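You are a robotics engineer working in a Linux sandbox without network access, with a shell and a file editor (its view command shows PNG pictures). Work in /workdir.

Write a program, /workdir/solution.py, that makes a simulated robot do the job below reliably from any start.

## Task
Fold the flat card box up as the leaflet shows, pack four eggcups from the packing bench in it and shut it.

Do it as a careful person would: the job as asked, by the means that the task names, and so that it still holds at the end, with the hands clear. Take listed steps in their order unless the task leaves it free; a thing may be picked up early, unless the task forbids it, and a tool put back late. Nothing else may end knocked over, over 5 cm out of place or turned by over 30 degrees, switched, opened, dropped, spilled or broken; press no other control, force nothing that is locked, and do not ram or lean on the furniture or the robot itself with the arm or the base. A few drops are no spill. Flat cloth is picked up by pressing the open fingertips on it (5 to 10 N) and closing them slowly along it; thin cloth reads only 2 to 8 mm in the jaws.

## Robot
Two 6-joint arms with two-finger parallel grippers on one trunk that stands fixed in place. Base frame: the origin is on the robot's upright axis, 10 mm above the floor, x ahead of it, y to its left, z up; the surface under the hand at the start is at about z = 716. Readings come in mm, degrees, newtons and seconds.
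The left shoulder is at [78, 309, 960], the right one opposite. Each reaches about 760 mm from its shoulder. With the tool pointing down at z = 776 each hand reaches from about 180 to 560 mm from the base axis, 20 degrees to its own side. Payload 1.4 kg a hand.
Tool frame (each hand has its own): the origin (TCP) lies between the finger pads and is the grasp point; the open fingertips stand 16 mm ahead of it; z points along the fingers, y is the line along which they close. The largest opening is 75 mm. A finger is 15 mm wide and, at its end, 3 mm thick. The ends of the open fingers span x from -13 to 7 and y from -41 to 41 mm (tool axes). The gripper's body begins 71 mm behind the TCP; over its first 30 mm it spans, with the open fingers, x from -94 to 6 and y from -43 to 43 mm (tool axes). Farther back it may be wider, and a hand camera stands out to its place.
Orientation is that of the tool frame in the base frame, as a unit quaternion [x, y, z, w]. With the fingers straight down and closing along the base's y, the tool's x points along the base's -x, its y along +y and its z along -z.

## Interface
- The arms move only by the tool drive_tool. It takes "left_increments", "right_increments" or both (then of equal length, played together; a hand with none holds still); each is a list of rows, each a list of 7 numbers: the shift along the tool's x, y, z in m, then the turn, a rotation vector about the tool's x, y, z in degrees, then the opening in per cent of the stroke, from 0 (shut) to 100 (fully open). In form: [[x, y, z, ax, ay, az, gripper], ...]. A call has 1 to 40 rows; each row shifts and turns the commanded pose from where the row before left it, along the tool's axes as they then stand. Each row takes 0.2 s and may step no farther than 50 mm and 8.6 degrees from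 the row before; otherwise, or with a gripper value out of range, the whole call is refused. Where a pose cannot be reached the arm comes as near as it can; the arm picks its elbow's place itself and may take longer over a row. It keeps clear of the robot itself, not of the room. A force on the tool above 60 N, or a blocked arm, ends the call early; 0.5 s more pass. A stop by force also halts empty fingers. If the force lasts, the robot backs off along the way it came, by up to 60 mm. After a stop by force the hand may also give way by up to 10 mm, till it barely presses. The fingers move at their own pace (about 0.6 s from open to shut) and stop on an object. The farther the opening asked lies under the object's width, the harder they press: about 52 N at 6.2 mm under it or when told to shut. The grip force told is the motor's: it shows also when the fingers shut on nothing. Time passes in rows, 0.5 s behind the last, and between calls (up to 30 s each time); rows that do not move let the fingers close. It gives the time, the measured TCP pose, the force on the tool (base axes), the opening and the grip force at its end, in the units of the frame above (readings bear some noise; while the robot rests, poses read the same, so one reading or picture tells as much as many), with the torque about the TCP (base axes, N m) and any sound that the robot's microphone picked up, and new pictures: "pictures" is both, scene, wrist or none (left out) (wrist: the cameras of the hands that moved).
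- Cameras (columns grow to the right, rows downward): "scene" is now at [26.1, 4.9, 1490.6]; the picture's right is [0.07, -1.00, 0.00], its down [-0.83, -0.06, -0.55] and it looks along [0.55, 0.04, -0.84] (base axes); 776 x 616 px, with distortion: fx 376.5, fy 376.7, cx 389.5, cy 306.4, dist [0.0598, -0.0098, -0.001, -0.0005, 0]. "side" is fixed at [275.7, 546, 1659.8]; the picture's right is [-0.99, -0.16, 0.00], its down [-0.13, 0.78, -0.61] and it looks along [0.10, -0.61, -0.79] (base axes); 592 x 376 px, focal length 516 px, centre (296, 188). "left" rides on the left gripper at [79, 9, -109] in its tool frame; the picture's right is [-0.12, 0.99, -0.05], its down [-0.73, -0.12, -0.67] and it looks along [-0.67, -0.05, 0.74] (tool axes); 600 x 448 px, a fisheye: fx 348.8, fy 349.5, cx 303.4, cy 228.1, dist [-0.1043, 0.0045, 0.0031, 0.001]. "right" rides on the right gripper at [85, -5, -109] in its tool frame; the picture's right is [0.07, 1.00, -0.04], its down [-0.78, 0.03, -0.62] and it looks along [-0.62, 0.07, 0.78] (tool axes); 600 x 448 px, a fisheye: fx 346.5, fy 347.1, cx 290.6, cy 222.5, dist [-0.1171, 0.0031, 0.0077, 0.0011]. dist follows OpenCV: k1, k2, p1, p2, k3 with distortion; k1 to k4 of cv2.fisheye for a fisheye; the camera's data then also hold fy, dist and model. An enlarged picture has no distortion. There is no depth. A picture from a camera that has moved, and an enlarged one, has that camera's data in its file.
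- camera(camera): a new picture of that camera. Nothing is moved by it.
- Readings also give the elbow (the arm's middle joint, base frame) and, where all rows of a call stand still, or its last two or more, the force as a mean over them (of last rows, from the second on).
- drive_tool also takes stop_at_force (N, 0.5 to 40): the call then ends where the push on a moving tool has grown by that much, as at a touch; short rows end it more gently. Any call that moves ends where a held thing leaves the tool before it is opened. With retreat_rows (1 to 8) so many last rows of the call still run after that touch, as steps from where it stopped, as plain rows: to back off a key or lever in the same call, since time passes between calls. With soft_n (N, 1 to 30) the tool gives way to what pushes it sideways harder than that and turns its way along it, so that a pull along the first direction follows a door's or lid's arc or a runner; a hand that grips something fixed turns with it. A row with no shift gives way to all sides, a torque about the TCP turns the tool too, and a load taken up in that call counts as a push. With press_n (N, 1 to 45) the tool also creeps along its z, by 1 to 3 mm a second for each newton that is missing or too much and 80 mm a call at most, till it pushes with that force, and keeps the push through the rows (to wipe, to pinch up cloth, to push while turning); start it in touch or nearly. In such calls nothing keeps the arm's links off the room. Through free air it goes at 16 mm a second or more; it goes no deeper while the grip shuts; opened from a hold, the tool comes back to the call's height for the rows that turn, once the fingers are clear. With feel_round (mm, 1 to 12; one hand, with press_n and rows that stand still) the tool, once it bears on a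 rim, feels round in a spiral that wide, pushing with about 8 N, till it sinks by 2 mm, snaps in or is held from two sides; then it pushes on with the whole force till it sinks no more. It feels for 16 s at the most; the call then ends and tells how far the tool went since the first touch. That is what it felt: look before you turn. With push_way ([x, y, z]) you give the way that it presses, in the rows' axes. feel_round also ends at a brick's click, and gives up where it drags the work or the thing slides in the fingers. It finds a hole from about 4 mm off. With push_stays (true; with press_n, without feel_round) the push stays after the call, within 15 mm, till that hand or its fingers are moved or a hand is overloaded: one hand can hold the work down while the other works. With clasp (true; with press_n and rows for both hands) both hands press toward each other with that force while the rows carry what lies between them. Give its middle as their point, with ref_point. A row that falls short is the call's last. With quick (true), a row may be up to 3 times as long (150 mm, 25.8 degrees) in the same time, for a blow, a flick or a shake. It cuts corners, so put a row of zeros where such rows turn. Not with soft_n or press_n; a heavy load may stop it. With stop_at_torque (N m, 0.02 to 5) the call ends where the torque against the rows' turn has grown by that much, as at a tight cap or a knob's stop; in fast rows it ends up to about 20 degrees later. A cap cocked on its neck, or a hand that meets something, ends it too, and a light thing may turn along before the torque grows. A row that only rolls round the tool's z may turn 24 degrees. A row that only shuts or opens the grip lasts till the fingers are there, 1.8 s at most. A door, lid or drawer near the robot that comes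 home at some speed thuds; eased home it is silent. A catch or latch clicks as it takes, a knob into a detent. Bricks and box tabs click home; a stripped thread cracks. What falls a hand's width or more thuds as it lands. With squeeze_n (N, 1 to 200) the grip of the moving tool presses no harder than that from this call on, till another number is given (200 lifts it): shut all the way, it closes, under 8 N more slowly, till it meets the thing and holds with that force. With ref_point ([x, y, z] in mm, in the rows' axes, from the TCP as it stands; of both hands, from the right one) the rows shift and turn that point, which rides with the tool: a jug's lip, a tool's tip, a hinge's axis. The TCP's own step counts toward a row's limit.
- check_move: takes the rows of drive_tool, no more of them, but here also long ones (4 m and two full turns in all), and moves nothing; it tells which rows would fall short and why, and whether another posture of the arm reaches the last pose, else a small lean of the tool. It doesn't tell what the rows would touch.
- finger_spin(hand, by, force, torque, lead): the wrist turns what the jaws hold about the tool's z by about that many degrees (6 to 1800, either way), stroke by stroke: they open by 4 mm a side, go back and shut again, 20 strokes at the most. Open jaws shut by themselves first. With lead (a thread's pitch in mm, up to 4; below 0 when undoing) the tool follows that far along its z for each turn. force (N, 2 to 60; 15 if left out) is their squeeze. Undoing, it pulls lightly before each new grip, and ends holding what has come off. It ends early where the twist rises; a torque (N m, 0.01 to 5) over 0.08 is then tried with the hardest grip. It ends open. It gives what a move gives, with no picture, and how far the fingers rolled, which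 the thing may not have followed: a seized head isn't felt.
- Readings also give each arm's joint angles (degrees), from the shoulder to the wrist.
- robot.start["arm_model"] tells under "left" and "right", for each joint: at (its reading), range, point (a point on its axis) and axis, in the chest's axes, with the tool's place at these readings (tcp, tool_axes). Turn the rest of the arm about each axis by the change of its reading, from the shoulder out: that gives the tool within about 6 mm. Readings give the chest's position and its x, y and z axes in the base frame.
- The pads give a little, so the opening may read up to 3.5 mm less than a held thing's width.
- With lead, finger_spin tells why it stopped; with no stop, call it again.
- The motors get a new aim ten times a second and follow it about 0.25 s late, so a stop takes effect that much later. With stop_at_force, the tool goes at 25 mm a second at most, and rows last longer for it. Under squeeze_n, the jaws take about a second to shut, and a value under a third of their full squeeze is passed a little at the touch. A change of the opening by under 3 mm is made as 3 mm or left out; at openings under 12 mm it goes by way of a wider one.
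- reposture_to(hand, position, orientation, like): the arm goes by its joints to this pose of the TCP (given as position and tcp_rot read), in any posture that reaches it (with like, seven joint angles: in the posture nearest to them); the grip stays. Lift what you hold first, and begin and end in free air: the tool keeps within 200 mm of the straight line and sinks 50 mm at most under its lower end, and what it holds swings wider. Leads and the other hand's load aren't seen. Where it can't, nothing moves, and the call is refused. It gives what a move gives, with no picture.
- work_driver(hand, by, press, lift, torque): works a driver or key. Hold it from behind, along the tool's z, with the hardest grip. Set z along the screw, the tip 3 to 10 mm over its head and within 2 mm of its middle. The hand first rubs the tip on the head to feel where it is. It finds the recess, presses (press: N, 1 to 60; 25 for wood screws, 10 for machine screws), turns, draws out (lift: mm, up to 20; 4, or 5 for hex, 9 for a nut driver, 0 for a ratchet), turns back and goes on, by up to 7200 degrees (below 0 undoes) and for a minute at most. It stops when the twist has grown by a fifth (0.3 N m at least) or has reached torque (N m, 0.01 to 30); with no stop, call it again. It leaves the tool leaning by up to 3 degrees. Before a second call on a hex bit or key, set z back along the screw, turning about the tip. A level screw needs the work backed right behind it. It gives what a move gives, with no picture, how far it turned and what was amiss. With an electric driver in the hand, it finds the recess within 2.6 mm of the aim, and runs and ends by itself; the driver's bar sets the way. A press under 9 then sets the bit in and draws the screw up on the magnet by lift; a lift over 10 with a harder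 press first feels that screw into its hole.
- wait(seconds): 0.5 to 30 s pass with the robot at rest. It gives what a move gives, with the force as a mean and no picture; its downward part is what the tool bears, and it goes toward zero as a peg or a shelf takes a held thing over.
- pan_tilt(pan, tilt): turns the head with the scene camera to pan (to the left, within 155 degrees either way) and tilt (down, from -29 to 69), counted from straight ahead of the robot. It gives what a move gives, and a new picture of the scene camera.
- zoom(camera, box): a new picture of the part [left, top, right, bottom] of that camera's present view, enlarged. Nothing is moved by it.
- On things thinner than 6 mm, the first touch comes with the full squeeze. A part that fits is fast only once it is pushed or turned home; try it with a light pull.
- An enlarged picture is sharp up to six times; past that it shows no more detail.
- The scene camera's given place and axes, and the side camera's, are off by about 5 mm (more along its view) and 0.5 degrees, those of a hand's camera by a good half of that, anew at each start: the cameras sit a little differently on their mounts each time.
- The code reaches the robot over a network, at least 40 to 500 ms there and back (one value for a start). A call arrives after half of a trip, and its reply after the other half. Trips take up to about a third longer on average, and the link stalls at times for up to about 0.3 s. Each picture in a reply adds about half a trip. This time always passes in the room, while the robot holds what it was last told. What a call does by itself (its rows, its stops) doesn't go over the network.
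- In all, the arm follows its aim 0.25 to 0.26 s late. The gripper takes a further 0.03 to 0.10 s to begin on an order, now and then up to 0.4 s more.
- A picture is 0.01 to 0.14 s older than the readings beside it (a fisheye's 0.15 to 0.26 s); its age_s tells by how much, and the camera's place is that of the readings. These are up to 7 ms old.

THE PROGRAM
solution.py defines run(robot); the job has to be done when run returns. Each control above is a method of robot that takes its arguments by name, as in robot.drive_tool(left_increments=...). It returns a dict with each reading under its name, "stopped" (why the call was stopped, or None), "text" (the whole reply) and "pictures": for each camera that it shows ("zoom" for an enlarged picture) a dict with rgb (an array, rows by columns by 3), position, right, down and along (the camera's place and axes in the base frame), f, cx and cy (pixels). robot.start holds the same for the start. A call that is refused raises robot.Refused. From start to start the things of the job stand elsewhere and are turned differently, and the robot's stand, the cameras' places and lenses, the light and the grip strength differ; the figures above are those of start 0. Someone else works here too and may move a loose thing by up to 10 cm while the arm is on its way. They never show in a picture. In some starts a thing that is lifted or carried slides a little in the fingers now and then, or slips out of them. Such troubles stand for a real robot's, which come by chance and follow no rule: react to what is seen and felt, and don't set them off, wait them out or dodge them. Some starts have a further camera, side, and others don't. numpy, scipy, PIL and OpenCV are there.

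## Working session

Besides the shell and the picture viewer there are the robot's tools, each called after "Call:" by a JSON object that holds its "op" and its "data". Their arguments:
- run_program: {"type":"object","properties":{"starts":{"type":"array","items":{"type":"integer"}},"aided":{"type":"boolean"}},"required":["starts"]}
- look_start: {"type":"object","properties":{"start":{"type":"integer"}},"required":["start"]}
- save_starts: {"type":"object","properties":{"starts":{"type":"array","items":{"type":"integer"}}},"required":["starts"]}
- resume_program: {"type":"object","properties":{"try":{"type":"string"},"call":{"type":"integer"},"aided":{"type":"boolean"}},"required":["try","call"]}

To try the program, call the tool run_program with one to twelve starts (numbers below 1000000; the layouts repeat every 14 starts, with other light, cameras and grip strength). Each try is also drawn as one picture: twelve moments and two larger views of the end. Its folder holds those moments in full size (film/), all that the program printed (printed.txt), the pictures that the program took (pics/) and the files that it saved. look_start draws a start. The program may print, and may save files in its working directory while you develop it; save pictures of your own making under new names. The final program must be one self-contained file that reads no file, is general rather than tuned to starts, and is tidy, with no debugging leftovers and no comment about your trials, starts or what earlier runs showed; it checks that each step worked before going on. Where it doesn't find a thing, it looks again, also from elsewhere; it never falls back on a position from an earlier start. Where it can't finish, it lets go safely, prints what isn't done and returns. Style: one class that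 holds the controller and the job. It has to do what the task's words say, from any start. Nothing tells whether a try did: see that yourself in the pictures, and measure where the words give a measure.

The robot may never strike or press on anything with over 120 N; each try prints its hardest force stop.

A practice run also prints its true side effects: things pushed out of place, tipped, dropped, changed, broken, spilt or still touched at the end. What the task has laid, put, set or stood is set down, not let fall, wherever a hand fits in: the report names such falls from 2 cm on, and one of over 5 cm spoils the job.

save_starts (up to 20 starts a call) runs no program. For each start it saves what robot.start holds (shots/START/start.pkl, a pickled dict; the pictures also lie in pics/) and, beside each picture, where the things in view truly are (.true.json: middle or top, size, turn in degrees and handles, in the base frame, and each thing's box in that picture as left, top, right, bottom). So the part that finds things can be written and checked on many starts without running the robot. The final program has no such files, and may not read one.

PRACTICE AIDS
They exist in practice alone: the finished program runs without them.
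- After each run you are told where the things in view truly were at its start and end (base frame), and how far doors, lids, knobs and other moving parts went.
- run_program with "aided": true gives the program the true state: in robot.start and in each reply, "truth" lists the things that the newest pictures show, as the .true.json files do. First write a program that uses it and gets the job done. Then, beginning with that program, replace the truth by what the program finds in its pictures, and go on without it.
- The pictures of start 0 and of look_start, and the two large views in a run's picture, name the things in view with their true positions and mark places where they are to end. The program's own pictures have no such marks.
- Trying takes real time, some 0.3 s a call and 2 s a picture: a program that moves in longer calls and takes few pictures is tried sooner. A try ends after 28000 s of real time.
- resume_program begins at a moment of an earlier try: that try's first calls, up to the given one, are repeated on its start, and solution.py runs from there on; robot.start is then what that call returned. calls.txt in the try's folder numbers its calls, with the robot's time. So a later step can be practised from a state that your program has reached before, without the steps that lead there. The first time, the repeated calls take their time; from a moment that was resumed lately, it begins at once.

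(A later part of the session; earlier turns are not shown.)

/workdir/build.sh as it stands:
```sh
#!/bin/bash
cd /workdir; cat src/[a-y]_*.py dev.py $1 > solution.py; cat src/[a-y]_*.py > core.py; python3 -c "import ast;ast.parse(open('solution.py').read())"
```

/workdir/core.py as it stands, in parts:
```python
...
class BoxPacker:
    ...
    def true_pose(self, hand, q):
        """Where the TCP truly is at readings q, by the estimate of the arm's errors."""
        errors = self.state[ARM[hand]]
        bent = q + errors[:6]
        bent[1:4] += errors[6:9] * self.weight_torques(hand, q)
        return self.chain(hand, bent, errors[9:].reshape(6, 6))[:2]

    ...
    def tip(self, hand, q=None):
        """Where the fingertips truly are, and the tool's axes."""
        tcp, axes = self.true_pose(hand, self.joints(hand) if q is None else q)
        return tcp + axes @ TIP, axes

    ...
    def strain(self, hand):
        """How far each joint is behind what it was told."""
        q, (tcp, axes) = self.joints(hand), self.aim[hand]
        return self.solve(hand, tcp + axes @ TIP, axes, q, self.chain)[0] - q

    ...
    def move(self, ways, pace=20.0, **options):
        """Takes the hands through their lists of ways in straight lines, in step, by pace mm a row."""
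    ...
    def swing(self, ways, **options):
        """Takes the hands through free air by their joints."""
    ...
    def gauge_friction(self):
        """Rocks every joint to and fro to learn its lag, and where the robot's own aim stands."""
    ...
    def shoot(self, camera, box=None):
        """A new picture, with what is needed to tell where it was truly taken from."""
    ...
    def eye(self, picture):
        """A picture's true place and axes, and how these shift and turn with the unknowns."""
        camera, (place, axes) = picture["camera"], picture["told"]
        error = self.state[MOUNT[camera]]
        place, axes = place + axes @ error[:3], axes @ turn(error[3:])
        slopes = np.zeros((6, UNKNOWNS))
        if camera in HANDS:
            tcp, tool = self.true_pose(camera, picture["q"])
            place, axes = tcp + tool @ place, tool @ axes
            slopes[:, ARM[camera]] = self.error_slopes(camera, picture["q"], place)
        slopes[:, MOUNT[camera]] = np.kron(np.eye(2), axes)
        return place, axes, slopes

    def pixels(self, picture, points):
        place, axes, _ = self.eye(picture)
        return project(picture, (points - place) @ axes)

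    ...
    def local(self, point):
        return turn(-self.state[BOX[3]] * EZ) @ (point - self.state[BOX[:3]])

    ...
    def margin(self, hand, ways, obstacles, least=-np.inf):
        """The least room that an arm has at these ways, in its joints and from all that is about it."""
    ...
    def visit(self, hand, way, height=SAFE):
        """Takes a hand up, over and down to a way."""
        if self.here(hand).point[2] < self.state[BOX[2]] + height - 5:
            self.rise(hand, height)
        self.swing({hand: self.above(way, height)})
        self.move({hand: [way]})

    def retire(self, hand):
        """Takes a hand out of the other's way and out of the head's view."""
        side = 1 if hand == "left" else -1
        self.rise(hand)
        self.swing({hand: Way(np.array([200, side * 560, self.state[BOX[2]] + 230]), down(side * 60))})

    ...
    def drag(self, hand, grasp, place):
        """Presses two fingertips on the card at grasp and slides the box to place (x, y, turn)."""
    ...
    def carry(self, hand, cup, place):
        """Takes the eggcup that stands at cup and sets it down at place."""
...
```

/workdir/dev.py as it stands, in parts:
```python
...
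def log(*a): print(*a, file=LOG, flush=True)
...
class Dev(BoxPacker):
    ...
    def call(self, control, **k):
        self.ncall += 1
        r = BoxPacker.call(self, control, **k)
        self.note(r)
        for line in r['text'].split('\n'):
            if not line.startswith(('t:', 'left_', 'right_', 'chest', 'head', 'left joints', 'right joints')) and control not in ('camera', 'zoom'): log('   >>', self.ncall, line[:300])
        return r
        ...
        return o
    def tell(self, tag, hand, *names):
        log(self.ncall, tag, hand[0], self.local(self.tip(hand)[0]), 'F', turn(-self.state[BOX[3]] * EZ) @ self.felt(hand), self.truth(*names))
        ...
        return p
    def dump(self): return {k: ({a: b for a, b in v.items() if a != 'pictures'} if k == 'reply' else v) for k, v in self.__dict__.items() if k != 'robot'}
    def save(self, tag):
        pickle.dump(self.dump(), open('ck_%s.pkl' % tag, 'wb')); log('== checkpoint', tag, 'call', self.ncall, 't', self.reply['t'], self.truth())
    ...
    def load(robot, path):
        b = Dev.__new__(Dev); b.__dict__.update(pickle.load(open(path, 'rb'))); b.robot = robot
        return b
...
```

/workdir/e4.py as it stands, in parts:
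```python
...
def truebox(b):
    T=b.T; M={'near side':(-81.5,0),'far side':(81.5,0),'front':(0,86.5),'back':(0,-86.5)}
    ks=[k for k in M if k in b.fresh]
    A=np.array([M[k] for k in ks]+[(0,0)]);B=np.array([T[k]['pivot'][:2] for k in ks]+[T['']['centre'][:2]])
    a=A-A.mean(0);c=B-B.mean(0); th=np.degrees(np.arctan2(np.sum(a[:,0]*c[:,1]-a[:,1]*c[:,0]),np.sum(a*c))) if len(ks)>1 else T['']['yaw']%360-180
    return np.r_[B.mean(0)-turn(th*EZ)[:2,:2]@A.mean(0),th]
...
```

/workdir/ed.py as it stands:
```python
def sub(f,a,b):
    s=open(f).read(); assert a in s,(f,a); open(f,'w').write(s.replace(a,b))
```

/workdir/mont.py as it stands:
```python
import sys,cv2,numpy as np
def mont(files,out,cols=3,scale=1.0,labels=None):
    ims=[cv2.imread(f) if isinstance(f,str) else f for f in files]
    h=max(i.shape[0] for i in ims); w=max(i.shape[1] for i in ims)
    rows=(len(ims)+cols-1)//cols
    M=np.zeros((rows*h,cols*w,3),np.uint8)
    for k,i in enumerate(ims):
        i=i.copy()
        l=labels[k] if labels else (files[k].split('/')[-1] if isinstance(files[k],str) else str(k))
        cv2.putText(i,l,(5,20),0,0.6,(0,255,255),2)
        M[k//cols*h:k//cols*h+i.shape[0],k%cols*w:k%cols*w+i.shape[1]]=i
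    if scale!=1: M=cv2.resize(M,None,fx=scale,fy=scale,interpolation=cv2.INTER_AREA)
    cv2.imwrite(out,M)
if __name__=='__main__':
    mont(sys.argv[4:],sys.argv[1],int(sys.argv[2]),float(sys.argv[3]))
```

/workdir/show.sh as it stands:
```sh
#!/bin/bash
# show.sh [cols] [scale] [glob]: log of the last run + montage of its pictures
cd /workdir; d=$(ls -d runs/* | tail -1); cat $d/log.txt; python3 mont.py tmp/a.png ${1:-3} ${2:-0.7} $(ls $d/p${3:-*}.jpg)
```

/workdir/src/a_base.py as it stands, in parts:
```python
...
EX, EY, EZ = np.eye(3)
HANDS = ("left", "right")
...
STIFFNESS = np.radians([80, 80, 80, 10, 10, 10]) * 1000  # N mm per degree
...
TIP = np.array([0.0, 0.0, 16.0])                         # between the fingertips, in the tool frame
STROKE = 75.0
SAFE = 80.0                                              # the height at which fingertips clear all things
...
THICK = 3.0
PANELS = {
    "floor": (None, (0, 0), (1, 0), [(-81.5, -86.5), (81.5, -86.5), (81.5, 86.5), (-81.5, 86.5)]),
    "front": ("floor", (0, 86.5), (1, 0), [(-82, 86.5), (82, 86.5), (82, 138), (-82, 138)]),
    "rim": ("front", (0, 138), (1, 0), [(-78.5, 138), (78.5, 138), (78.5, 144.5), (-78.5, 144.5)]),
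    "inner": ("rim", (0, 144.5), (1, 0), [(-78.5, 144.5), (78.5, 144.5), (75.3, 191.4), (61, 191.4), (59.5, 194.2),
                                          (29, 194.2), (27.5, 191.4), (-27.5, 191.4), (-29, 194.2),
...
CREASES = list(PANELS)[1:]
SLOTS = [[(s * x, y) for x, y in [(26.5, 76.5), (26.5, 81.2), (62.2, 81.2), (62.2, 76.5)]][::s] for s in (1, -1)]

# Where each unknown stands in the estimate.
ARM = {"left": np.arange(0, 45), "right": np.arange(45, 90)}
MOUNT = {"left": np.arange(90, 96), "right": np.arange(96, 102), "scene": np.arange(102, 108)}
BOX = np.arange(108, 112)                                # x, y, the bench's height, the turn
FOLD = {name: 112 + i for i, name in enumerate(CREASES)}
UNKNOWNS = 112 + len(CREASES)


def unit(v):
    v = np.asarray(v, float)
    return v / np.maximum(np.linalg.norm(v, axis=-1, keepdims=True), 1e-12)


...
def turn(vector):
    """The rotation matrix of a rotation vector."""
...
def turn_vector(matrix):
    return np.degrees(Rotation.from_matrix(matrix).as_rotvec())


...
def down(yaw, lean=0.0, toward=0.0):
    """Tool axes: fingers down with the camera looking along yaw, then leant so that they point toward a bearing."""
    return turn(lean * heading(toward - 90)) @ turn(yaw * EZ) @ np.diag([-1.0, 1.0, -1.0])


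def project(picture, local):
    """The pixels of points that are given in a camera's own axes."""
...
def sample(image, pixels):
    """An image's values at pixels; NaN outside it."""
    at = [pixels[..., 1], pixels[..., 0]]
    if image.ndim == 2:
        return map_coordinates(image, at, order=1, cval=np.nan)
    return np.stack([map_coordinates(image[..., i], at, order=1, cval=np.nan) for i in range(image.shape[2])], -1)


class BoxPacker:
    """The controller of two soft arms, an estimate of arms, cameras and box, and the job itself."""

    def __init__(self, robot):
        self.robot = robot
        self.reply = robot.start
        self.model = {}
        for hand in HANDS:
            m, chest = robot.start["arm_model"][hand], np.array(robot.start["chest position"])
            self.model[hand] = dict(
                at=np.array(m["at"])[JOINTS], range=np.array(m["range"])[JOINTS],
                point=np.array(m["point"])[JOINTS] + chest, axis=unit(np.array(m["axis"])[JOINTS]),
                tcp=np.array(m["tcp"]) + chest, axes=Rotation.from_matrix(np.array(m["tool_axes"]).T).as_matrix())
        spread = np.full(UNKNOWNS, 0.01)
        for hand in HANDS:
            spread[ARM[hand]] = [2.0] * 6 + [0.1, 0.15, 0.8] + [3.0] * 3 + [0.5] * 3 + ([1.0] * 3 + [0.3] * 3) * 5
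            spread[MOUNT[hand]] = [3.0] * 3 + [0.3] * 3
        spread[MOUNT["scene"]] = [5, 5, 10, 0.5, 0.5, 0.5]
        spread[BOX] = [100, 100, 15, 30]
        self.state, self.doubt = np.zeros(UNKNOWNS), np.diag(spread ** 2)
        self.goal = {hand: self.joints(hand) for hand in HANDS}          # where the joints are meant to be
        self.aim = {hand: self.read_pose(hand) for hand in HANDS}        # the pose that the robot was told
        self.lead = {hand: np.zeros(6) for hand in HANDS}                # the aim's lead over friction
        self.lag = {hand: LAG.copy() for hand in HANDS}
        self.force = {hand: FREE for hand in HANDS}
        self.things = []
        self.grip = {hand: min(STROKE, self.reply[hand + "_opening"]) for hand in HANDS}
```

View /workdir/tmp/a.png

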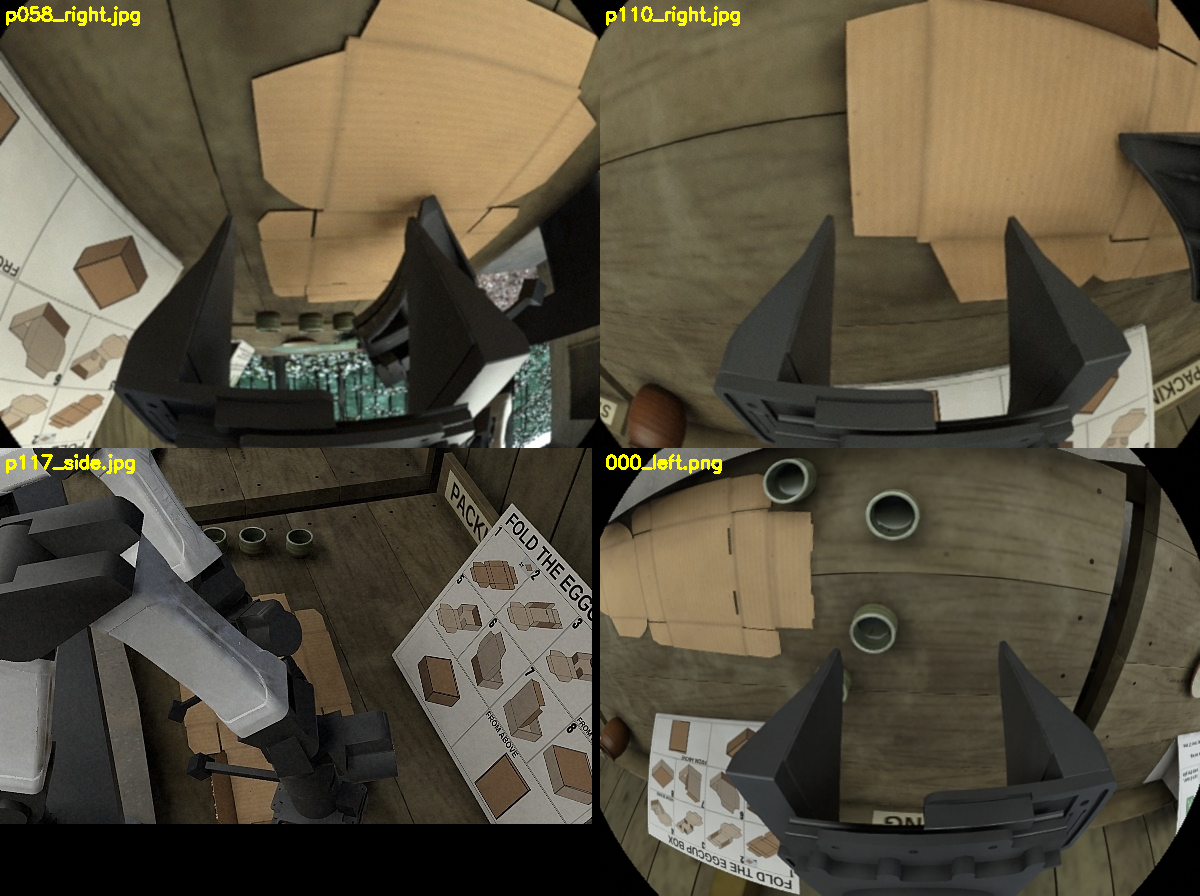

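```bash
cd /workdir && python3 - <<'E'
from ed import sub
sub('src/a_base.py','''UNKNOWNS = 112 + len(CREASES)
''','''JITTER = 112 + len(CREASES) + np.arange(6)               # what is amiss with one picture's pose alone
UNKNOWNS = JITTER[-1] + 1
''')
sub('src/a_base.py','[0.1, 0.15, 0.8] + [3.0] * 3','[0.1, 0.15, 0.8] + [6.0] * 3')
sub('src/a_base.py','''class BoxPacker:''','''def branch(name):
    """A panel and all that hang on it."""
    return [name] + [leaf for child in CREASES if PANELS[child][0] == name for leaf in branch(child)]


def chart():
    """A map of the flat blank with two pixels to the mm that holds each panel's number, or -1."""
    image = np.full((1400, 600), -1, np.int32)
    for i, outline in [*enumerate(panel[3] for panel in PANELS.values()), *((-1, slot) for slot in SLOTS)]:
        cv2.fillPoly(image, [np.int32(np.round(2 * np.add(outline, (150, 350))))], i)
    return image


def panel_at(points, image=chart()):
    column, row = np.clip(np.round(2 * (points[..., :2] + (150, 350))), 0, (599, 1399)).astype(int).T
    return image[row, column]


def edge_samples(name):
    """Points along a flat panel's edges, the way out of it at each, and the crease that lies there, or -1."""
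    points, outs = [], []
    for outline in [PANELS[name][3]] + (SLOTS if name == "floor" else []):
        corners = np.array([(*p, THICK / 2) for p in outline])
        for a, b in zip(corners, np.roll(corners, -1, 0)):
            length = np.linalg.norm(b - a)
            for t in np.linspace(3, length - 3, int(length / 6)) if length > 8 else []:
                points.append(a + t * unit(b - a))
                outs.append(np.cross(unit(b - a), EZ))
    points, outs = np.array(points), np.array(outs)
    beyond = panel_at(points + outs)
    return points, outs, np.where(beyond < 0, -1, np.maximum(beyond, list(PANELS).index(name)) - 1)


EDGES = {name: edge_samples(name) for name in PANELS if name != "rim"}


class BoxPacker:''')
sub('src/d_see.py','''        error = self.state[MOUNT[camera]]
''','''        error = self.state[MOUNT[camera]] + self.state[JITTER]
''')
sub('src/d_see.py','''slopes[:, MOUNT[camera]] = np.kron''','''slopes[:, MOUNT[camera]] = slopes[:, JITTER] = np.kron''')
E
cat >> src/d_see.py <<'E'
    def pixel_slopes(self, picture, points, owners=None):
        """How the pixels of points move with the unknowns (points by 2 by unknowns); owners names their panels."""
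        place, axes, slopes = self.eye(picture)
        rays = points - place
        lens = np.stack([project(picture, (rays + e / 2) @ axes) - project(picture, (rays - e / 2) @ axes)
                         for e in np.eye(3)], -1)
        moves = np.radians(np.cross(rays[:, :, None], slopes[None, 3:], axis=1)) - slopes[:3]
        if owners is not None:
            moves[:, :, BOX[:3]] += np.eye(3)
            moves[:, :, BOX[3]] += np.radians(np.cross(EZ, points - self.state[BOX[:3]]))
            for name, (turned, shift) in list(self.frames().items())[1:]:
                riders = np.isin(owners, branch(name))
                pivot, axis = turned @ [*PANELS[name][1], THICK / 2] + shift, turned @ [*PANELS[name][2], 0]
                moves[riders, :, FOLD[name]] = np.radians(np.cross(axis, points[riders] - pivot))
        return lens @ moves

    def correct(self, prior, slopes, misses, weights):
        """One step from the present estimate to the best fit of prior and misses; gives the doubt that is left."""
        root = np.linalg.cholesky(self.doubt + 1e-9 * np.eye(UNKNOWNS))
        scaled = (slopes * np.sqrt(weights)[:, None]) @ root
        doubt = root @ np.linalg.inv(np.eye(UNKNOWNS) + scaled.T @ scaled) @ root.T
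        self.state = prior + doubt @ slopes.T @ (weights * (misses + slopes @ (self.state - prior)))
        return (doubt + doubt.T) / 2

    def forget(self, unknowns, spreads, values=None):
        self.doubt[unknowns], self.doubt[:, unknowns] = 0, 0
        self.doubt[unknowns, unknowns] = np.square(spreads)
        if values is not None:
            self.state[unknowns] = values

    def arm_balls(self, picture):
        """The balls of both arms that may hide things in a picture."""
        if "balls" not in picture:
            balls = [self.balls(hand, q, grip, self.true_pose(hand, q)) for hand, (q, grip) in picture["arms"].items()]
            picture["balls"] = np.vstack([b[:24] if hand == picture["camera"] else b for hand, b in zip(HANDS, balls)])
        return picture["balls"]

    def behind_arms(self, picture, place, points):
        balls = self.arm_balls(picture)
        centres, reach = balls[:, :3] - place, np.linalg.norm(points - place, axis=1)[:, None]
        along = unit(points - place) @ centres.T
        return ((np.sum(centres ** 2, 1) - along ** 2 < (1.15 * balls[:, 3] + 3) ** 2)
                & (along > 0) & (along < reach + 10)).any(1)

    def outline(self, picture, place, state, names=PANELS):
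        """The card's edges in view, where a face that looks upward ends: points, the ways off it, and panels."""
        frames, folds = self.frames(state), np.r_[state[list(FOLD.values())], 90]
        points, outs, tangents, owners = [], [], [], []
        for name in EDGES.keys() & names:
            (middle, out, crease), (axes, shift) = EDGES[name], frames[name]
            sharp = np.abs(folds[crease]) > 40
            middle, out = middle[sharp] @ axes.T + shift, out[sharp] @ axes.T
            face = axes[:, 2] * np.sign((place - shift - THICK / 2 * axes[:, 2]) @ axes[:, 2]) + 0 * out
            on_end = (np.sum((place - middle) * out, 1) > 0) & (out[:, 2] > face[:, 2]) & (out[:, 2] > 0.3)
            for chosen, side, way in ((~on_end & (face[:, 2] > 0.3), 1, out), (on_end, 1, face), (on_end, -1, -face)):
                points.append((middle + side * THICK / 2 * face)[chosen])
                outs.append(way[chosen])
                tangents.append(np.cross(out, face)[chosen])
                owners += [name] * chosen.sum()
        points, outs, tangents, owners = np.vstack(points), np.vstack(outs), np.vstack(tangents), np.array(owners)
        hidden = self.behind_arms(picture, place, points)
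        for i, (name, (axes, shift)) in enumerate(frames.items()):
            start, end = (points + 0.4 * outs - shift) @ axes, (place - shift) @ axes
            for level in (0, THICK):
                t = (level - start[:, 2]) / (end[2] - start[:, 2] + 1e-9)
                hidden |= (t > 1e-3) & (t < 1) & (panel_at(start + t[:, None] * (end - start)) == i) & (owners != name)
        return points[~hidden], outs[~hidden], tangents[~hidden], owners[~hidden]

    def edge_pixels(self, picture, state=None, names=PANELS):
        """The edges in view as points, panels, pixels and the picture's directions from light to dark."""
        place, axes, _ = self.eye(picture)
        points, outs, tangents, owners = self.outline(picture, place, self.state if state is None else state, names)
        at, off, along = (project(picture, (points + step - place) @ axes) for step in (0, outs, tangents))
        across = unit((along - at)[:, ::-1] * (1, -1))
        across *= np.sign(np.sum((off - at) * across, 1))[:, None]
        inside = ((at > 4) & (at < np.array(picture["rgb"].shape[1::-1]) - 5)).all(1)
        inside &= unit(points - place) @ axes[:, 2] > 0.6
        return points[inside], owners[inside], at[inside], across[inside]

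    @staticmethod
    def lightness(picture, blur):
        return np.log(cv2.GaussianBlur(picture["rgb"][..., 0].astype(np.float32), (0, 0), blur) + 40)

    def fit(self, picture):
        """Corrects the estimate by the card's edges in a picture; gives how many were found, of how many."""
        self.forget(JITTER, np.repeat((0.8, 0.2) if picture["camera"] in HANDS else (0.2, 0.02), 3), 0)
        light, prior = self.lightness(picture, 0.9), self.state.copy()
        for span in (24, 16, 10, 6, 4, 3):
            points, owners, at, across = self.edge_pixels(picture)
            if len(points) < 20:
                self.state = prior
                return 0, len(points)
            slopes = np.einsum("ni,niu->nu", across, self.pixel_slopes(picture, points, owners))
            limit = np.minimum(span, 3 + 3 * np.sqrt(np.sum(slopes @ self.doubt * slopes, 1)))
            steps = np.arange(-span - 1.5, span + 1.6, 0.25)
            profile = np.exp(sample(light, at[:, None] + steps[:, None] * across[:, None]))
            drop = np.nan_to_num(profile[:, :-12] - profile[:, 12:]) * (np.abs(steps[6:-6]) <= limit[:, None])
            misses = steps[6:-6][drop.argmax(1)]
            found = (drop.max(1) > 12) & (np.abs(misses) < limit - 0.3)
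            guess, left = self.state, misses
            for scale in (span, span / 2, span / 4, span / 4):
                self.state = guess
                doubt = self.correct(prior, slopes, misses, found / (1 + (left / scale) ** 2) ** 2 / (2 * scale) ** 2)
                left = misses - slopes @ (self.state - guess)
        good = int(np.sum(found & (np.abs(left) < 1.5)))
        self.last = (at + misses[:, None] * across, found & (np.abs(left) < 1.5), at, self.state[JITTER].copy())
        if good < max(20, 0.4 * len(points)):
            self.state = prior
            return 0, len(points)
        self.doubt, self.state[JITTER] = doubt, 0
        return good, len(points)

    def gauge_mount(self, hand):
        """Corrects a hand camera's place on its bracket by where it sees the fingertips over the card."""
        whole = self.shoot(hand)
        for side in (1, -1):
            tcp, tool = self.true_pose(hand, whole["q"])
            apex = (tcp + tool @ [6.5, side * (self.reply[hand + "_opening"] / 2 + 1.5), TIP[2]])[None]
            picture = self.shoot(hand, np.tile(self.pixels(whole, apex)[0], 2) + (-52, -39, 52, 39))
            light = cv2.GaussianBlur(picture["rgb"][..., 0], (0, 0), 2)
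            _, labels = cv2.connectedComponents(np.uint8(light < np.mean(np.percentile(light, (3, 70)))))
            rows, columns = np.nonzero(labels == np.bincount(labels[-1], minlength=2)[1:].argmax() + 1)
            if len(rows) < 2000 or rows.min() < 5:
                continue
            seen = np.array([columns[rows < rows.min() + 15].mean(), rows.min()])
            slopes = self.pixel_slopes(picture, apex)[0]
            slopes[:, np.r_[ARM[hand], JITTER]] = 0
            self.doubt = self.correct(self.state, slopes, seen - self.pixels(picture, apex)[0], np.full(2, 1 / 16))

    def bench_map(self, picture, lift=0.0):
        """The picture as seen from straight above; the pixel at row r and column c shows MAP_ORIGIN + 2 (r, c)."""
        x, y = np.meshgrid(MAP_ORIGIN[0] + 2.0 * np.arange(400), MAP_ORIGIN[1] + 2.0 * np.arange(800), indexing="ij")
        at = self.pixels(picture, np.stack([x, y, np.full_like(x, self.state[BOX[2]] + lift)], -1)).astype(np.float32)
        return cv2.remap(picture["rgb"].astype(np.float32), at[..., 0], at[..., 1], cv2.INTER_LINEAR)

    def find_blank(self, picture):
        """Sets the box's place to where the flat blank's shape best fits a light, yellow patch; gives that fit."""
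        view = self.bench_map(picture)
        yellow = cv2.copyMakeBorder(np.clip(1.5 * view[..., 0] - view[..., 2] - 0.3 * view[..., 1], 0, None),
                                    170, 170, 170, 170, cv2.BORDER_REPLICATE)
        grid = np.stack(np.meshgrid(*[2.0 * np.arange(-190, 191)] * 2, indexing="ij"), -1).reshape(-1, 2)
        best = 0
        for angle in np.arange(-60, 60.1, 2.5):
            shape = np.float32(panel_at(grid @ turn(angle * EZ)[:2, :2]) >= 0).reshape(381, 381)
            kernel = shape - cv2.GaussianBlur(shape, (0, 0), 6)
            _, score, _, at = cv2.minMaxLoc(cv2.matchTemplate(yellow, 2 * kernel / np.abs(kernel).sum(), cv2.TM_CCORR))
            if score > best:
                best, self.state[BOX[[0, 1, 3]]] = score, (*MAP_ORIGIN + 2 * (np.array(at[::-1]) + 20), angle)
        self.forget(BOX[[0, 1, 3]], (30, 30, 5))
        return best

E
python3 - <<'E'
from ed import sub
sub('src/a_base.py','''# Where each unknown''','''MAP_ORIGIN = np.array([120.0, -850.0])                   # the corner of the view of the bench from above

# Where each unknown''')
sub('src/a_base.py','''        self.goal = {''','''        self.state[BOX[2]] = 724
        self.goal = {''')
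E
cat > a8.py <<'E'
from core import *
import pickle,json,time
np.set_printoptions(precision=1, suppress=True, linewidth=200)
ims=[]
for s in range(20):
    class R:
        start=pickle.load(open(f'shots/{s}/start.pkl','rb'))
        def camera(camera): return R.start
    T=json.load(open(f'shots/{s}/pics/000_scene.true.json')); T=T if isinstance(T,list) else T['things']; T=[t for t in T if t['name']=='flat card box']
    b=BoxPacker(R); p=b.shoot('scene'); t=time.time(); sc=b.find_blank(p); x=b.state[BOX].copy(); t1=time.time(); r=b.fit(p)
    print(s,'%.0f'%sc,x,r,b.state[BOX],T and (T[0]['centre'],T[0]['yaw']%360-180),'%.2f %.2f'%(t1-t,time.time()-t1))
E
python3 a8.py 2>&1 | tail -3; ./build.sh; python3 a8.py
```

```text
    b=BoxPacker(R); p=b.shoot('scene'); t=time.time(); sc=b.find_blank(p); x=b.state[BOX].copy(); t1=time.time(); r=b.fit(p)
                                                          ^^^^^^^^^^^^
AttributeError: 'BoxPacker' object has no attribute 'find_blank'
0 41 [ 380.  -226.   724.   -17.5] (269, 280) [ 387.2 -230.8  716.4  -16.7] ([380.0, -240.0, 717.0], -17.0) 1.09 0.09
1 24 [ 516.  -286.   724.    -2.5] (141, 157) [ 509.2 -284.   727.5   -2.1] ([502.0, -292.0, 727.0], -2.0) 1.06 0.07
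2 38 [ 512.  -274.   724.    17.5] (205, 217) [ 511.  -269.6  724.5   17.5] ([516.0, -275.0, 723.0], 17.0) 1.10 0.07
3 24 [ 494. -188.  724.   25.] (175, 184) [ 490.6 -185.3  726.4   24.8] ([494.0, -183.0, 720.0], 25.0) 1.06 0.08
4 32 [ 350.  -158.   724.    -7.5] (253, 277) [ 353.4 -156.1  724.9   -8.8] ([351.0, -161.0, 718.0], -9.0) 1.08 0.08
5 34 [ 352.  -172.   724.    32.5] (235, 262) [ 353.2 -170.2  720.8   31.4] ([358.0, -174.0, 717.0], 32.0) 1.05 0.07
6 32 [ 438.  -278.   724.    22.5] (222, 232) [ 439.2 -278.5  721.1   22.1] ([439.0, -276.0, 720.0], 22.0) 1.15 0.08
7 33 [ 418.  -264.   724.     2.5] (234, 243) [ 409.5 -255.8  735.7    2.3] ([410.0, -264.0, 732.0], 2.0) 1.09 0.09
8 24 [ 420.  -254.   724.   -27.5] (207, 212) [ 412.  -246.   734.6  -27.2] ([409.0, -245.0, 728.0], -27.0) 1.13 0.07
9 42 [ 364.  -260.   724.     2.5] (210, 221) [ 358.1 -252.5  735.6    2.8] ([366.0, -256.0, 732.0], 3.0) 1.11 0.09
10 24 [ 530.  -186.   724.   -32.5] (253, 282) [ 521.5 -182.5  736.1  -32.5] ([518.0, -193.0, 729.0], -33.0) 1.07 0.08
11 14 [540.  -54.  724.  -17.5] (146, 172) [529.6 -55.7 738.3 -18.6] ([537.0, -54.0, 730.0], -19.0) 1.08 0.06
12 24 [ 458. -290.  724.    0.] (225, 237) [ 448.5 -285.7  738.6   -0.3] ([460.0, -295.0, 736.0], -1.0) 1.14 0.08
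13 19 [ 492. -182.  724.   10.] (172, 183) [ 486.  -176.6  734.7   10.3] ([487.0, -184.0, 732.0], 10.0) 0.99 0.07
14 32 [ 386.  -242.   724.   -17.5] (220, 227) [ 382.7 -238.7  723.9  -17. ] ([380.0, -240.0, 717.0], -17.0) 1.07 0.06
15 26 [ 508.  -288.   724.    -2.5] (164, 190) [ 502.4 -287.8  729.3   -2.2] ([502.0, -292.0, 727.0], -2.0) 1.04 0.07
16 21 [ 508.  -278.   724.    17.5] (167, 184) [ 508.4 -274.8  725.6   16.9] ([516.0, -275.0, 723.0], 17.0) 1.06 0.06
17 24 [ 490. -182.  724.   25.] (180, 187) [ 489.5 -180.7  722.9   25.6] ([494.0, -183.0, 720.0], 25.0) 1.05 0.06
18 29 [ 348.  -158.   724.    -7.5] (253, 274) [ 349.4 -155.2  723.6   -8.9] ([351.0, -161.0, 718.0], -9.0) 1.05 0.08
19 33 [ 360.  -184.   724.    32.5] (203, 239) [ 358.8 -178.4  724.1   31.2] ([358.0, -174.0, 717.0], 32.0) 1.06 0.06
```

```bash
cd /workdir && cat >> src/d_see.py <<'E'
    def overview(self):
        """An enlarged picture of the box from the head."""
        corners = np.array([axes @ [*p, 0] + shift for name, (axes, shift) in self.frames().items()
                            for p in PANELS[name][3]])
        at = self.pixels(self.scene, corners)
        half = max(np.ptp(at, axis=0) / (2, 1.6)) + 22
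        return self.shoot("scene", np.tile((at.min(0) + at.max(0)) / 2, 2) + half * np.array([-1, -0.8, 1, 0.8]))

E
cat > src/f_job.py <<'E'
    # ------------------------------------------------------------------ the job

    def calibrate(self, hand, spots):
        """Learns an arm's errors from pictures of the flat blank, taken over these spots in various postures."""
        side, obstacles, chance = -1 if hand == "left" else 1, self.obstacles(), np.random.default_rng(0)
        for x, y in spots:
            for _ in range(60):
                toward = side * chance.uniform(0, 130)
                axes = down(toward + chance.uniform(-80, 80), chance.uniform(10, 45), toward)
                way = self.way((x, y, SAFE), axes, STROKE)
                if self.margin(hand, [way], obstacles) > 10:
                    self.swing({hand: way})
                    self.fit(self.shoot(hand))
                    break
E
python3 - <<'E'
from ed import sub
sub('dev.py','''    def tell(self''','''    def fit(self, p):
        r = BoxPacker.fit(self, p)
        log('   fit', self.ncall, p['camera'], r, self.state[BOX], 'jit', self.last[3] * [1, 1, 1, 10, 10, 10] if r[0] else '')
        return r
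    def gauge_mount(self, hand):
        BoxPacker.gauge_mount(self, hand); log('   mount', hand, self.state[MOUNT[hand]])
    def tell(self''')
sub('dev.py',"if k != 'robot'}","if k not in ('robot', 'last')}")
E
cat > e5.py <<'E'
def main(robot):
    b=Dev(robot)
    b.call('pan_tilt',pan=-5,tilt=62)
    b.gauge_friction()
    for h in HANDS: b.retire(h)
    p=b.shoot('scene'); b.find_blank(p); b.fit(p); b.scene=dict(p,rgb=None); b.fit(b.overview())
    b.visit('right',b.way((0,-60,40),down(30,10,30),75)); b.gauge_mount('right')
    b.calibrate('right',[(0,-60),(40,0),(0,-160)]); b.retire('right')
    b.calibrate('left',[(0,180),(60,180),(-60,180)])
    z=b.state[BOX[2]]; d=b.state[BOX[:2]]-(351.2,-161)
    for c,p in (((448,103),(480,300)),((316,134),(400,320)),((532,34),(560,270)),((262,31),(310,320))):
        b.carry('left',np.r_[c+d,z],np.r_[p,z])
    b.retire('left')
    b.drag('right',(0,-60),(400,0,0)); b.retire('right')
    b.forget(BOX[[0,1,3]],(15,15,4)); b.fit(b.overview())
    for h,S in (('right',[(0,-300),(-80,-220),(80,-220),(100,-60),(100,60),(0,60),(-100,60),(-100,-60),(0,-140),(0,-300)]),('left',[(0,160),(-100,100),(-100,-20),(0,-160),(100,-60),(100,60),(100,120),(0,60),(0,-80),(0,160)])):
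        s=1 if h=='right' else -1
        b.visit(h,b.way((0,-s*60,40),down(s*60,20,s*60),75)); b.gauge_mount(h)
        b.calibrate(h,S); b.retire(h)
    log(b.state[ARM['left']][:15],b.state[ARM['right']][:15],b.state[MOUNT['scene']]); log(truebox(b))
    b.save('a')
    for h in HANDS:
        s=1 if h=='right' else -1
        for x,y,A in ((0,0,down(s*45,15,s*45)),(60,-40,down(s*0,35,s*45)),(-60,40,down(s*95,35,s*95)),(0,-160,down(s*70,25,s*70))):
            b.visit(h,b.way((x,y,20),A,0)); o=[]
            for N in (3,6,12,24):
                b.move({h:[b.way((x,y,5),A,0,(0,0,-N))]*2},5); p,R=b.tip(h)
                C=np.array([p+R@[i,j,0] for i in (-6,7) for j in (-3,3)]); o.append(C[:,2].min()-b.state[BOX[2]]-3)
            log(h,x,y,b.local(p),np.array(o))
            b.move({h:[b.way((x,y,12),A,0)]*2},5); p,R=b.tip(h); C=np.array([p+R@[i,j,0] for i in (-6,7) for j in (-3,3)])
            u=b.pixels(b.scene,p); pic=b.shoot('scene',np.tile(u,2)+(-50,-40,50,40)); im=pic['rgb'][...,::-1].copy()
            for u in b.pixels(pic,C): cv2.circle(im,tuple(np.int32(u.round())),1,(0,0,255),-1)
            cv2.imwrite('p%03d_tip.jpg'%b.ncall,im[208:408,288:488])
        b.retire(h)
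E
./build.sh "e4.py e5.py"
```

```text
(no output)
```

Call:
{"op": "run_program", "data": {"starts": [4], "aided": true}}

```text
start 4: the program ran to its end; ended at 376 s after 202 calls; force stops 0; side effects: none; picture: runs/021_start4/film.png
truly, at the start (base frame, mm): flat card box middle [351.0, -161.0, 718.0], turned 171.0 degrees; eggcup middle [532.0, 34.0, 735.0], turned -174.0 degrees; flat card box inside top [351.0, -163.0, 720.0], turned 171.0 degrees; eggcup middle [316.0, 134.0, 735.0], turned 69.0 degrees; eggcup middle [448.0, 103.0, 735.0], turned 138.0 degrees; eggcup middle [262.0, 31.0, 735.0], turned -32.0 degrees; flat card box right side middle [245.0, -144.0, 718.0], turned to -0.0 degrees (shut 90.0, open 0.0); flat card box inner wall middle [377.0, 7.0, 718.0], turned to -0.0 degrees (shut 90.0, open 0.0); flat card box wall top middle [373.0, -22.0, 718.0], turned to -0.0 degrees (shut 90.0, open 0.0); flat card box right back ear middle [228.0, -255.0, 718.0], turned to 0.0 degrees (shut 90.0, open 0.0); flat card box back wall middle [334.0, -272.0, 718.0], turned to -0.0 degrees (shut 90.0, open 0.0); flat card box right front ear middle [263.0, -33.0, 718.0], turned to -0.0 degrees (shut 90.0, open 0.0); flat card box front wall middle [369.0, -50.0, 718.0], turned to -0.0 degrees (shut 90.0, open 0.0); flat card box left side middle [457.0, -178.0, 718.0], turned to -0.0 degrees (shut 90.0, open 0.0); flat card box left back ear middle [440.0, -288.0, 718.0], turned to 0.0 degrees (shut 90.0, open 0.0); flat card box left front ear middle [474.0, -66.0, 718.0], turned to -0.0 degrees (shut 90.0, open 0.0)
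truly, at the end (base frame, mm): flat card box middle [408.0, -20.0, 718.0], turned 177.0 degrees; eggcup middle [474.0, 300.0, 735.0], turned 165.0 degrees; flat card box inside top [408.0, -22.0, 720.0], turned 177.0 degrees; eggcup middle [393.0, 322.0, 735.0], turned 106.0 degrees; eggcup middle [553.0, 268.0, 735.0], turned -147.0 degrees; eggcup middle [305.0, 321.0, 735.0], turned 25.0 degrees; paperweight middle [307.0, 731.0, 763.0], turned -19.0 degrees; folded green t-shirt middle [267.0, 758.0, 746.0]; folded green t-shirt middle [271.0, 751.0, 726.0]; flat card box lid flap middle [391.0, -341.0, 718.0], turned to 0.0 degrees (shut 90.0, open 0.0); flat card box right lid wing middle [299.0, -237.0, 718.0], turned to 0.1 degrees (shut 90.0, open 0.0); saucer middle [519.0, 743.0, 729.0], turned -32.0 degrees
truly, parts that move: flat card box right side turns from 90 (shut) to 0 (open) degrees: -0 at the start, -0 to -0 on the way, 0 at the end; flat card box inner wall turns from 90 (shut) to 0 (open) degrees: -0 at the start, -0 to -0 on the way, -0 at the end; flat card box wall top turns from 90 (shut) to 0 (open) degrees: -0 at the start, -0 to -0 on the way, -0 at the end; flat card box right back ear turns from 90 (shut) to 0 (open) degrees: 0 at the start, 0 to 0 on the way, 0 at the end; flat card box back wall turns from 90 (shut) to 0 (open) degrees: -0 at the start, -0 to -0 on the way, -0 at the end; flat card box right front ear turns from 90 (shut) to 0 (open) degrees: -0 at the start, -0 to -0 on the way, 0 at the end; flat card box front wall turns from 90 (shut) to 0 (open) degrees: -0 at the start, -0 to -0 on the way, 0 at the end; flat card box left side turns from 90 (shut) to 0 (open) degrees: -0 at the start, -0 to -0 on the way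, 0 at the end
```

```bash
cd /workdir && ./show.sh 4 1.4 '*tip' 2>&1
```

```text
   fit 8 scene (313, 341) [ 353.6 -155.9  725.2   -8.7] jit [ 0.  0.  0.  0. -0.  0.]
   fit 9 scene (333, 341) [ 354.2 -154.8  724.5   -8.8] jit [-0.  -0.1  0.   0.2 -0.1 -0. ]
   mount right [ 0.5 -1.4  5.   0.  -0.  -0. ]
   fit 16 right (192, 193) [ 355.  -157.8  721.6   -8.8] jit [ 0.1  0.   0.   0.1 -0.2  0.1]
   fit 18 right (87, 87) [ 352.9 -157.3  722.2   -8.9] jit [-0.1 -0.2 -0.1 -0.  -0.1  0.2]
   fit 20 right (209, 219) [ 352.  -157.3  722.5   -8.9] jit [-0.1  0.   0.4 -0.4 -0.   0.3]
   fit 24 left (154, 154) [ 354.1 -158.2  722.5   -9.1] jit [-0.1  0.   0.   0.   0.2  0. ]
   fit 26 left (71, 71) [ 354.3 -158.8  721.7   -9.1] jit [ 0.   0.1 -0.1  0.  -0.2  0.1]
   fit 28 left (250, 272) [ 355.  -159.   720.9   -9.2] jit [-0.   0.4 -0.  -0.8  0.1  1.1]
   choose left (-60, 0) room 18
   choose left (-60, 0) room 18
   choose left (-60, 38) room 18
   choose left (-40, 10) room 18
   choose right yaw -60 lean 0 toward 0 room 18
   fit 74 scene (338, 341) [399.9 -14.2 721.1  -2.8] jit [-0.   0.   0.1 -0.1 -0.   0. ]
   mount right [ 1.  -1.4  5.   0.  -0.1  0. ]
   fit 81 right (213, 248) [399.9 -14.6 721.3  -2.8] jit [0.5 0.  0.2 0.3 1.1 0.4]
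   fit 83 right (213, 236) [399.4 -14.7 722.2  -2.8] jit [-0.6  0.5 -0.2 -0.7 -1.  -2.3]
   fit 85 right (177, 185) [399.3 -14.8 721.9  -2.9] jit [ 0.4 -0.1 -0.2 -0.6  0.1  1.2]
   fit 87 right (138, 139) [399.2 -14.8 721.5  -2.9] jit [-0.2 -0.2 -0.  -0.4 -0.9  0.5]
   fit 89 right (93, 93) [399.3 -14.6 721.3  -2.9] jit [ 0.3 -0.3 -0.1  0.1  0.6 -0. ]
   fit 91 right (144, 145) [399.2 -14.5 721.3  -2.9] jit [-0.1 -0.2 -0.4  0.7  0.2 -1.5]
   fit 93 right (136, 139) [399.  -14.5 721.5  -2.9] jit [-0.3 -0.4 -0.1  1.  -1.   0.1]
   fit 95 right (168, 171) [399.1 -14.4 721.3  -2.9] jit [ 0.4  0.1 -0.2  1.1  1.5  0.2]
   fit 97 right (214, 220) [399.1 -14.3 721.   -2.9] jit [ 0.5  0.3 -0.3 -0.3  1.5  0.5]
   fit 99 right (201, 235) [399.  -14.4 721.1  -2.9] jit [ 0.3  0.5  0.6 -1.5  1.1 -0.3]
   mount left [ 0.   2.5 -0.2  0.1  0.   0. ]
   fit 108 left (190, 192) [398.6 -13.5 721.1  -2.9] jit [ 0.1  0.4  0.2 -0.3 -0.  -0.2]
   fit 110 left (244, 248) [398.8 -13.9 720.6  -2.9] jit [ 0.6  0.3 -0.3 -1.4  1.6 -0.3]
   fit 112 left (137, 140) [399.1 -13.9 720.2  -2.9] jit [ 0.  -0.   0.3 -0.2  1.3 -1.6]
   fit 114 left (110, 125) [399.4 -14.3 720.5  -2.9] jit [ 0.5  0.3 -0.  -1.2  1.2 -0.4]
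   fit 116 left (105, 108) [399.1 -14.  720.7  -2.9] jit [-0.2 -0.2 -0.5  0.5 -1.1 -0.2]
   fit 118 left (224, 235) [399.6 -14.1 720.8  -2.9] jit [-0.6  0.2 -0.3  0.1 -1.2  0.5]
   fit 120 left (182, 187) [400.  -14.3 720.8  -3. ] jit [-0.4 -0.3 -0.4  0.5  0.2  0.5]
   fit 122 left (185, 187) [400.  -14.3 720.8  -3. ] jit [ 0.3 -0.1 -0.2  0.7  0.7  0.6]
   fit 124 left (105, 105) [400.  -14.2 720.8  -3. ] jit [ 0.4  0.5 -0.  -2.1  1.   0.3]
   fit 126 left (266, 268) [399.9 -14.2 720.8  -3. ] jit [-0.4  0.5  0.2 -1.1 -1.3  0.4]
[-0.2 -0.8 -0.8 -2.4 -0.7  1.3  0.1  0.1  0.3 -7.7 -0.8  0.6  0.2 -0.5  0. ] [ 0.2 -0.4  0.4 -0.6  1.1  3.3  0.   0.2  0.9  7.1  3.3  1.6  0.2 -0.8  0. ] [0.  0.4 5.3 0.3 0.  0.4]
[397. -16.  -3.]
== checkpoint a call 128 t 250.8 T[397 -16 718 -3 t0] 
left 0 0 [-8.6  1.9  2.6] [ 0.3 -0.2 -0.4 -2.1]
left 60 -40 [ 46.8 -35.4  -5.6] [ -1.5  -2.4  -3.4 -12.4]
left -60 40 [-67.9  44.5   0.6] [ 0.2 -0.4 -1.  -6.4]
left 0 -160 [  -5.9 -153.2   -0.7] [-0.7 -1.6 -2.5 -6.5]
right 0 0 [-11.1  -3.5   0.7] [ 0.4 -0.3 -1.  -3.9]
right 60 -40 [ 42.7 -45.1  -5.1] [ -1.3  -2.2  -3.5 -11.8]
right -60 40 [-69.6  31.4   0.4] [ 0.1 -0.8 -2.1 -6.5]
right 0 -160 [ -12.  -167.3    2.2] [-0.1 -0.8 -1.7 -3.6]
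```

View /workdir/tmp/a.png

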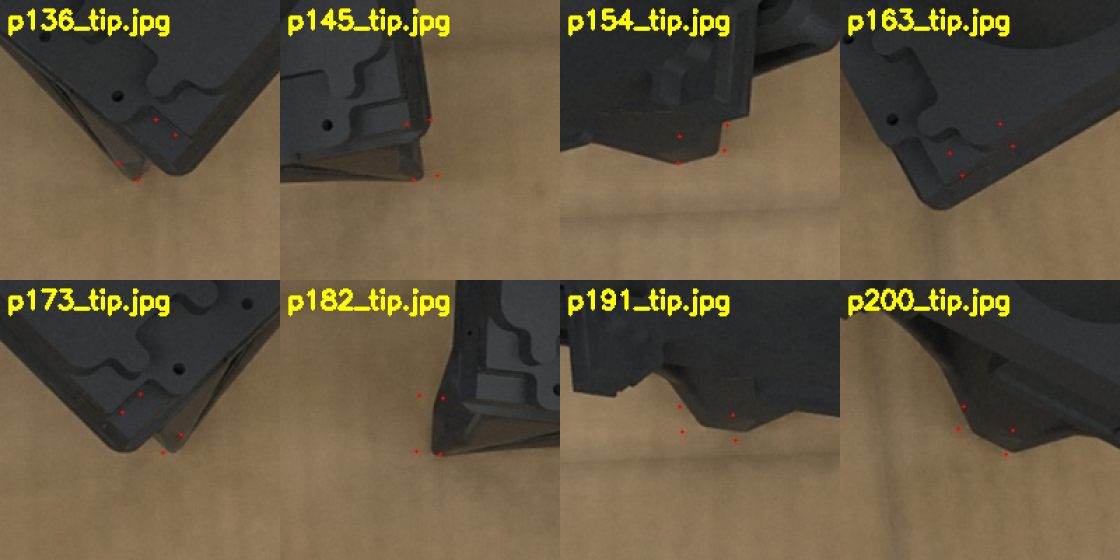

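```bash
cd /workdir && cat > e5.py <<'E'
def main(robot):
    b=Dev.load(robot,'/workdir/runs/021_start4/ck_a.pkl'); out=[]
    for h in HANDS:
        s=1 if h=='right' else -1
        for x,y,A in ((40,-40*s,down(s*0,35,s*45)),(-40,-20*s,down(s*105,35,s*105)),(-40,-60*s,down(s*45,0,s*45))):
            b.visit(h,b.way((x,y,20),A,0))
            for N in (0,5,10,15,20,25,30,15,0):
                b.move({h:[b.way((x,y,6),A,0,(0,0,-N))]*3},5)
                b.forget(BOX[[0,1,3]],(5,5,2)); BoxPacker.fit(b,b.overview())
                pic=b.shoot(h); st,D=b.state.copy(),b.doubt.copy(); p,R=b.tip(h)
                b.forget(ARM[h][:6],[3]*6); r=BoxPacker.fit(b,pic); r=BoxPacker.fit(b,pic); dq=(b.state-st)[ARM[h][:6]]; p2,R2=b.tip(h); b.state,b.doubt=st,D
                tau=b.strain(h)*STIFFNESS/1000
                log(h[0],N,'tau',tau,'dq',dq,r[0],b.local(p),b.local(p2),'rot',turn_vector(R.T@R2),b.state[BOX[:2]],b.reply[h+'_contact_force'][2]); out.append((h,N,tau,dq,pic['q']))
        b.retire(h)
    pickle.dump(out,open('flex.pkl','wb'))
E
./build.sh "e4.py e5.py"
```

```text
(no output)
```

Call:
{"op": "resume_program", "data": {"try": "021_start4", "call": 128}}

```text
start 4: the program ran to its end; ended at 427 s after 182 calls; force stops 0; side effects: none; picture: runs/022_start4/film.png
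truly, at the start (base frame, mm): flat card box middle [351.0, -161.0, 718.0], turned 171.0 degrees; eggcup middle [532.0, 34.0, 735.0], turned -174.0 degrees; flat card box inside top [351.0, -163.0, 720.0], turned 171.0 degrees; eggcup middle [316.0, 134.0, 735.0], turned 69.0 degrees; eggcup middle [448.0, 103.0, 735.0], turned 138.0 degrees; eggcup middle [262.0, 31.0, 735.0], turned -32.0 degrees; flat card box right side middle [245.0, -144.0, 718.0], turned to -0.0 degrees (shut 90.0, open 0.0); flat card box inner wall middle [377.0, 7.0, 718.0], turned to -0.0 degrees (shut 90.0, open 0.0); flat card box wall top middle [373.0, -22.0, 718.0], turned to -0.0 degrees (shut 90.0, open 0.0); flat card box right back ear middle [228.0, -255.0, 718.0], turned to 0.0 degrees (shut 90.0, open 0.0); flat card box back wall middle [334.0, -272.0, 718.0], turned to -0.0 degrees (shut 90.0, open 0.0); flat card box right front ear middle [263.0, -33.0, 718.0], turned to -0.0 degrees (shut 90.0, open 0.0); flat card box front wall middle [369.0, -50.0, 718.0], turned to -0.0 degrees (shut 90.0, open 0.0); flat card box left side middle [457.0, -178.0, 718.0], turned to -0.0 degrees (shut 90.0, open 0.0); flat card box left back ear middle [440.0, -288.0, 718.0], turned to 0.0 degrees (shut 90.0, open 0.0); flat card box left front ear middle [474.0, -66.0, 718.0], turned to -0.0 degrees (shut 90.0, open 0.0)
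truly, at the end (base frame, mm): flat card box middle [402.0, -19.0, 718.0], turned 177.0 degrees; eggcup middle [474.0, 300.0, 735.0], turned 165.0 degrees; flat card box inside top [401.0, -20.0, 720.0], turned 177.0 degrees; eggcup middle [393.0, 322.0, 735.0], turned 106.0 degrees; eggcup middle [553.0, 268.0, 735.0], turned -147.0 degrees; eggcup middle [305.0, 321.0, 735.0], turned 25.0 degrees; paperweight middle [307.0, 731.0, 763.0], turned -19.0 degrees; folded green t-shirt middle [267.0, 758.0, 746.0]; folded green t-shirt middle [271.0, 751.0, 726.0]; flat card box lid flap middle [384.0, -340.0, 718.0], turned to 0.0 degrees (shut 90.0, open 0.0); flat card box right lid wing middle [293.0, -236.0, 718.0], turned to 0.0 degrees (shut 90.0, open 0.0); saucer middle [519.0, 743.0, 729.0], turned -32.0 degrees
truly, parts that move: flat card box right side turns from 90 (shut) to 0 (open) degrees: -0 at the start, -0 to -0 on the way, 0 at the end; flat card box inner wall turns from 90 (shut) to 0 (open) degrees: -0 at the start, -0 to -0 on the way, -0 at the end; flat card box wall top turns from 90 (shut) to 0 (open) degrees: -0 at the start, -0 to -0 on the way, -0 at the end; flat card box right back ear turns from 90 (shut) to 0 (open) degrees: 0 at the start, 0 to 0 on the way, 0 at the end; flat card box back wall turns from 90 (shut) to 0 (open) degrees: -0 at the start, -0 to 0.1 on the way, 0.1 at the end; flat card box right front ear turns from 90 (shut) to 0 (open) degrees: -0 at the start, -0 to -0 on the way, -0 at the end; flat card box front wall turns from 90 (shut) to 0 (open) degrees: -0 at the start, -0 to -0 on the way, 0 at the end; flat card box left side turns from 90 (shut) to 0 (open) degrees: -0 at the start, -0 to -0 on the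 way, 0 at the end
```

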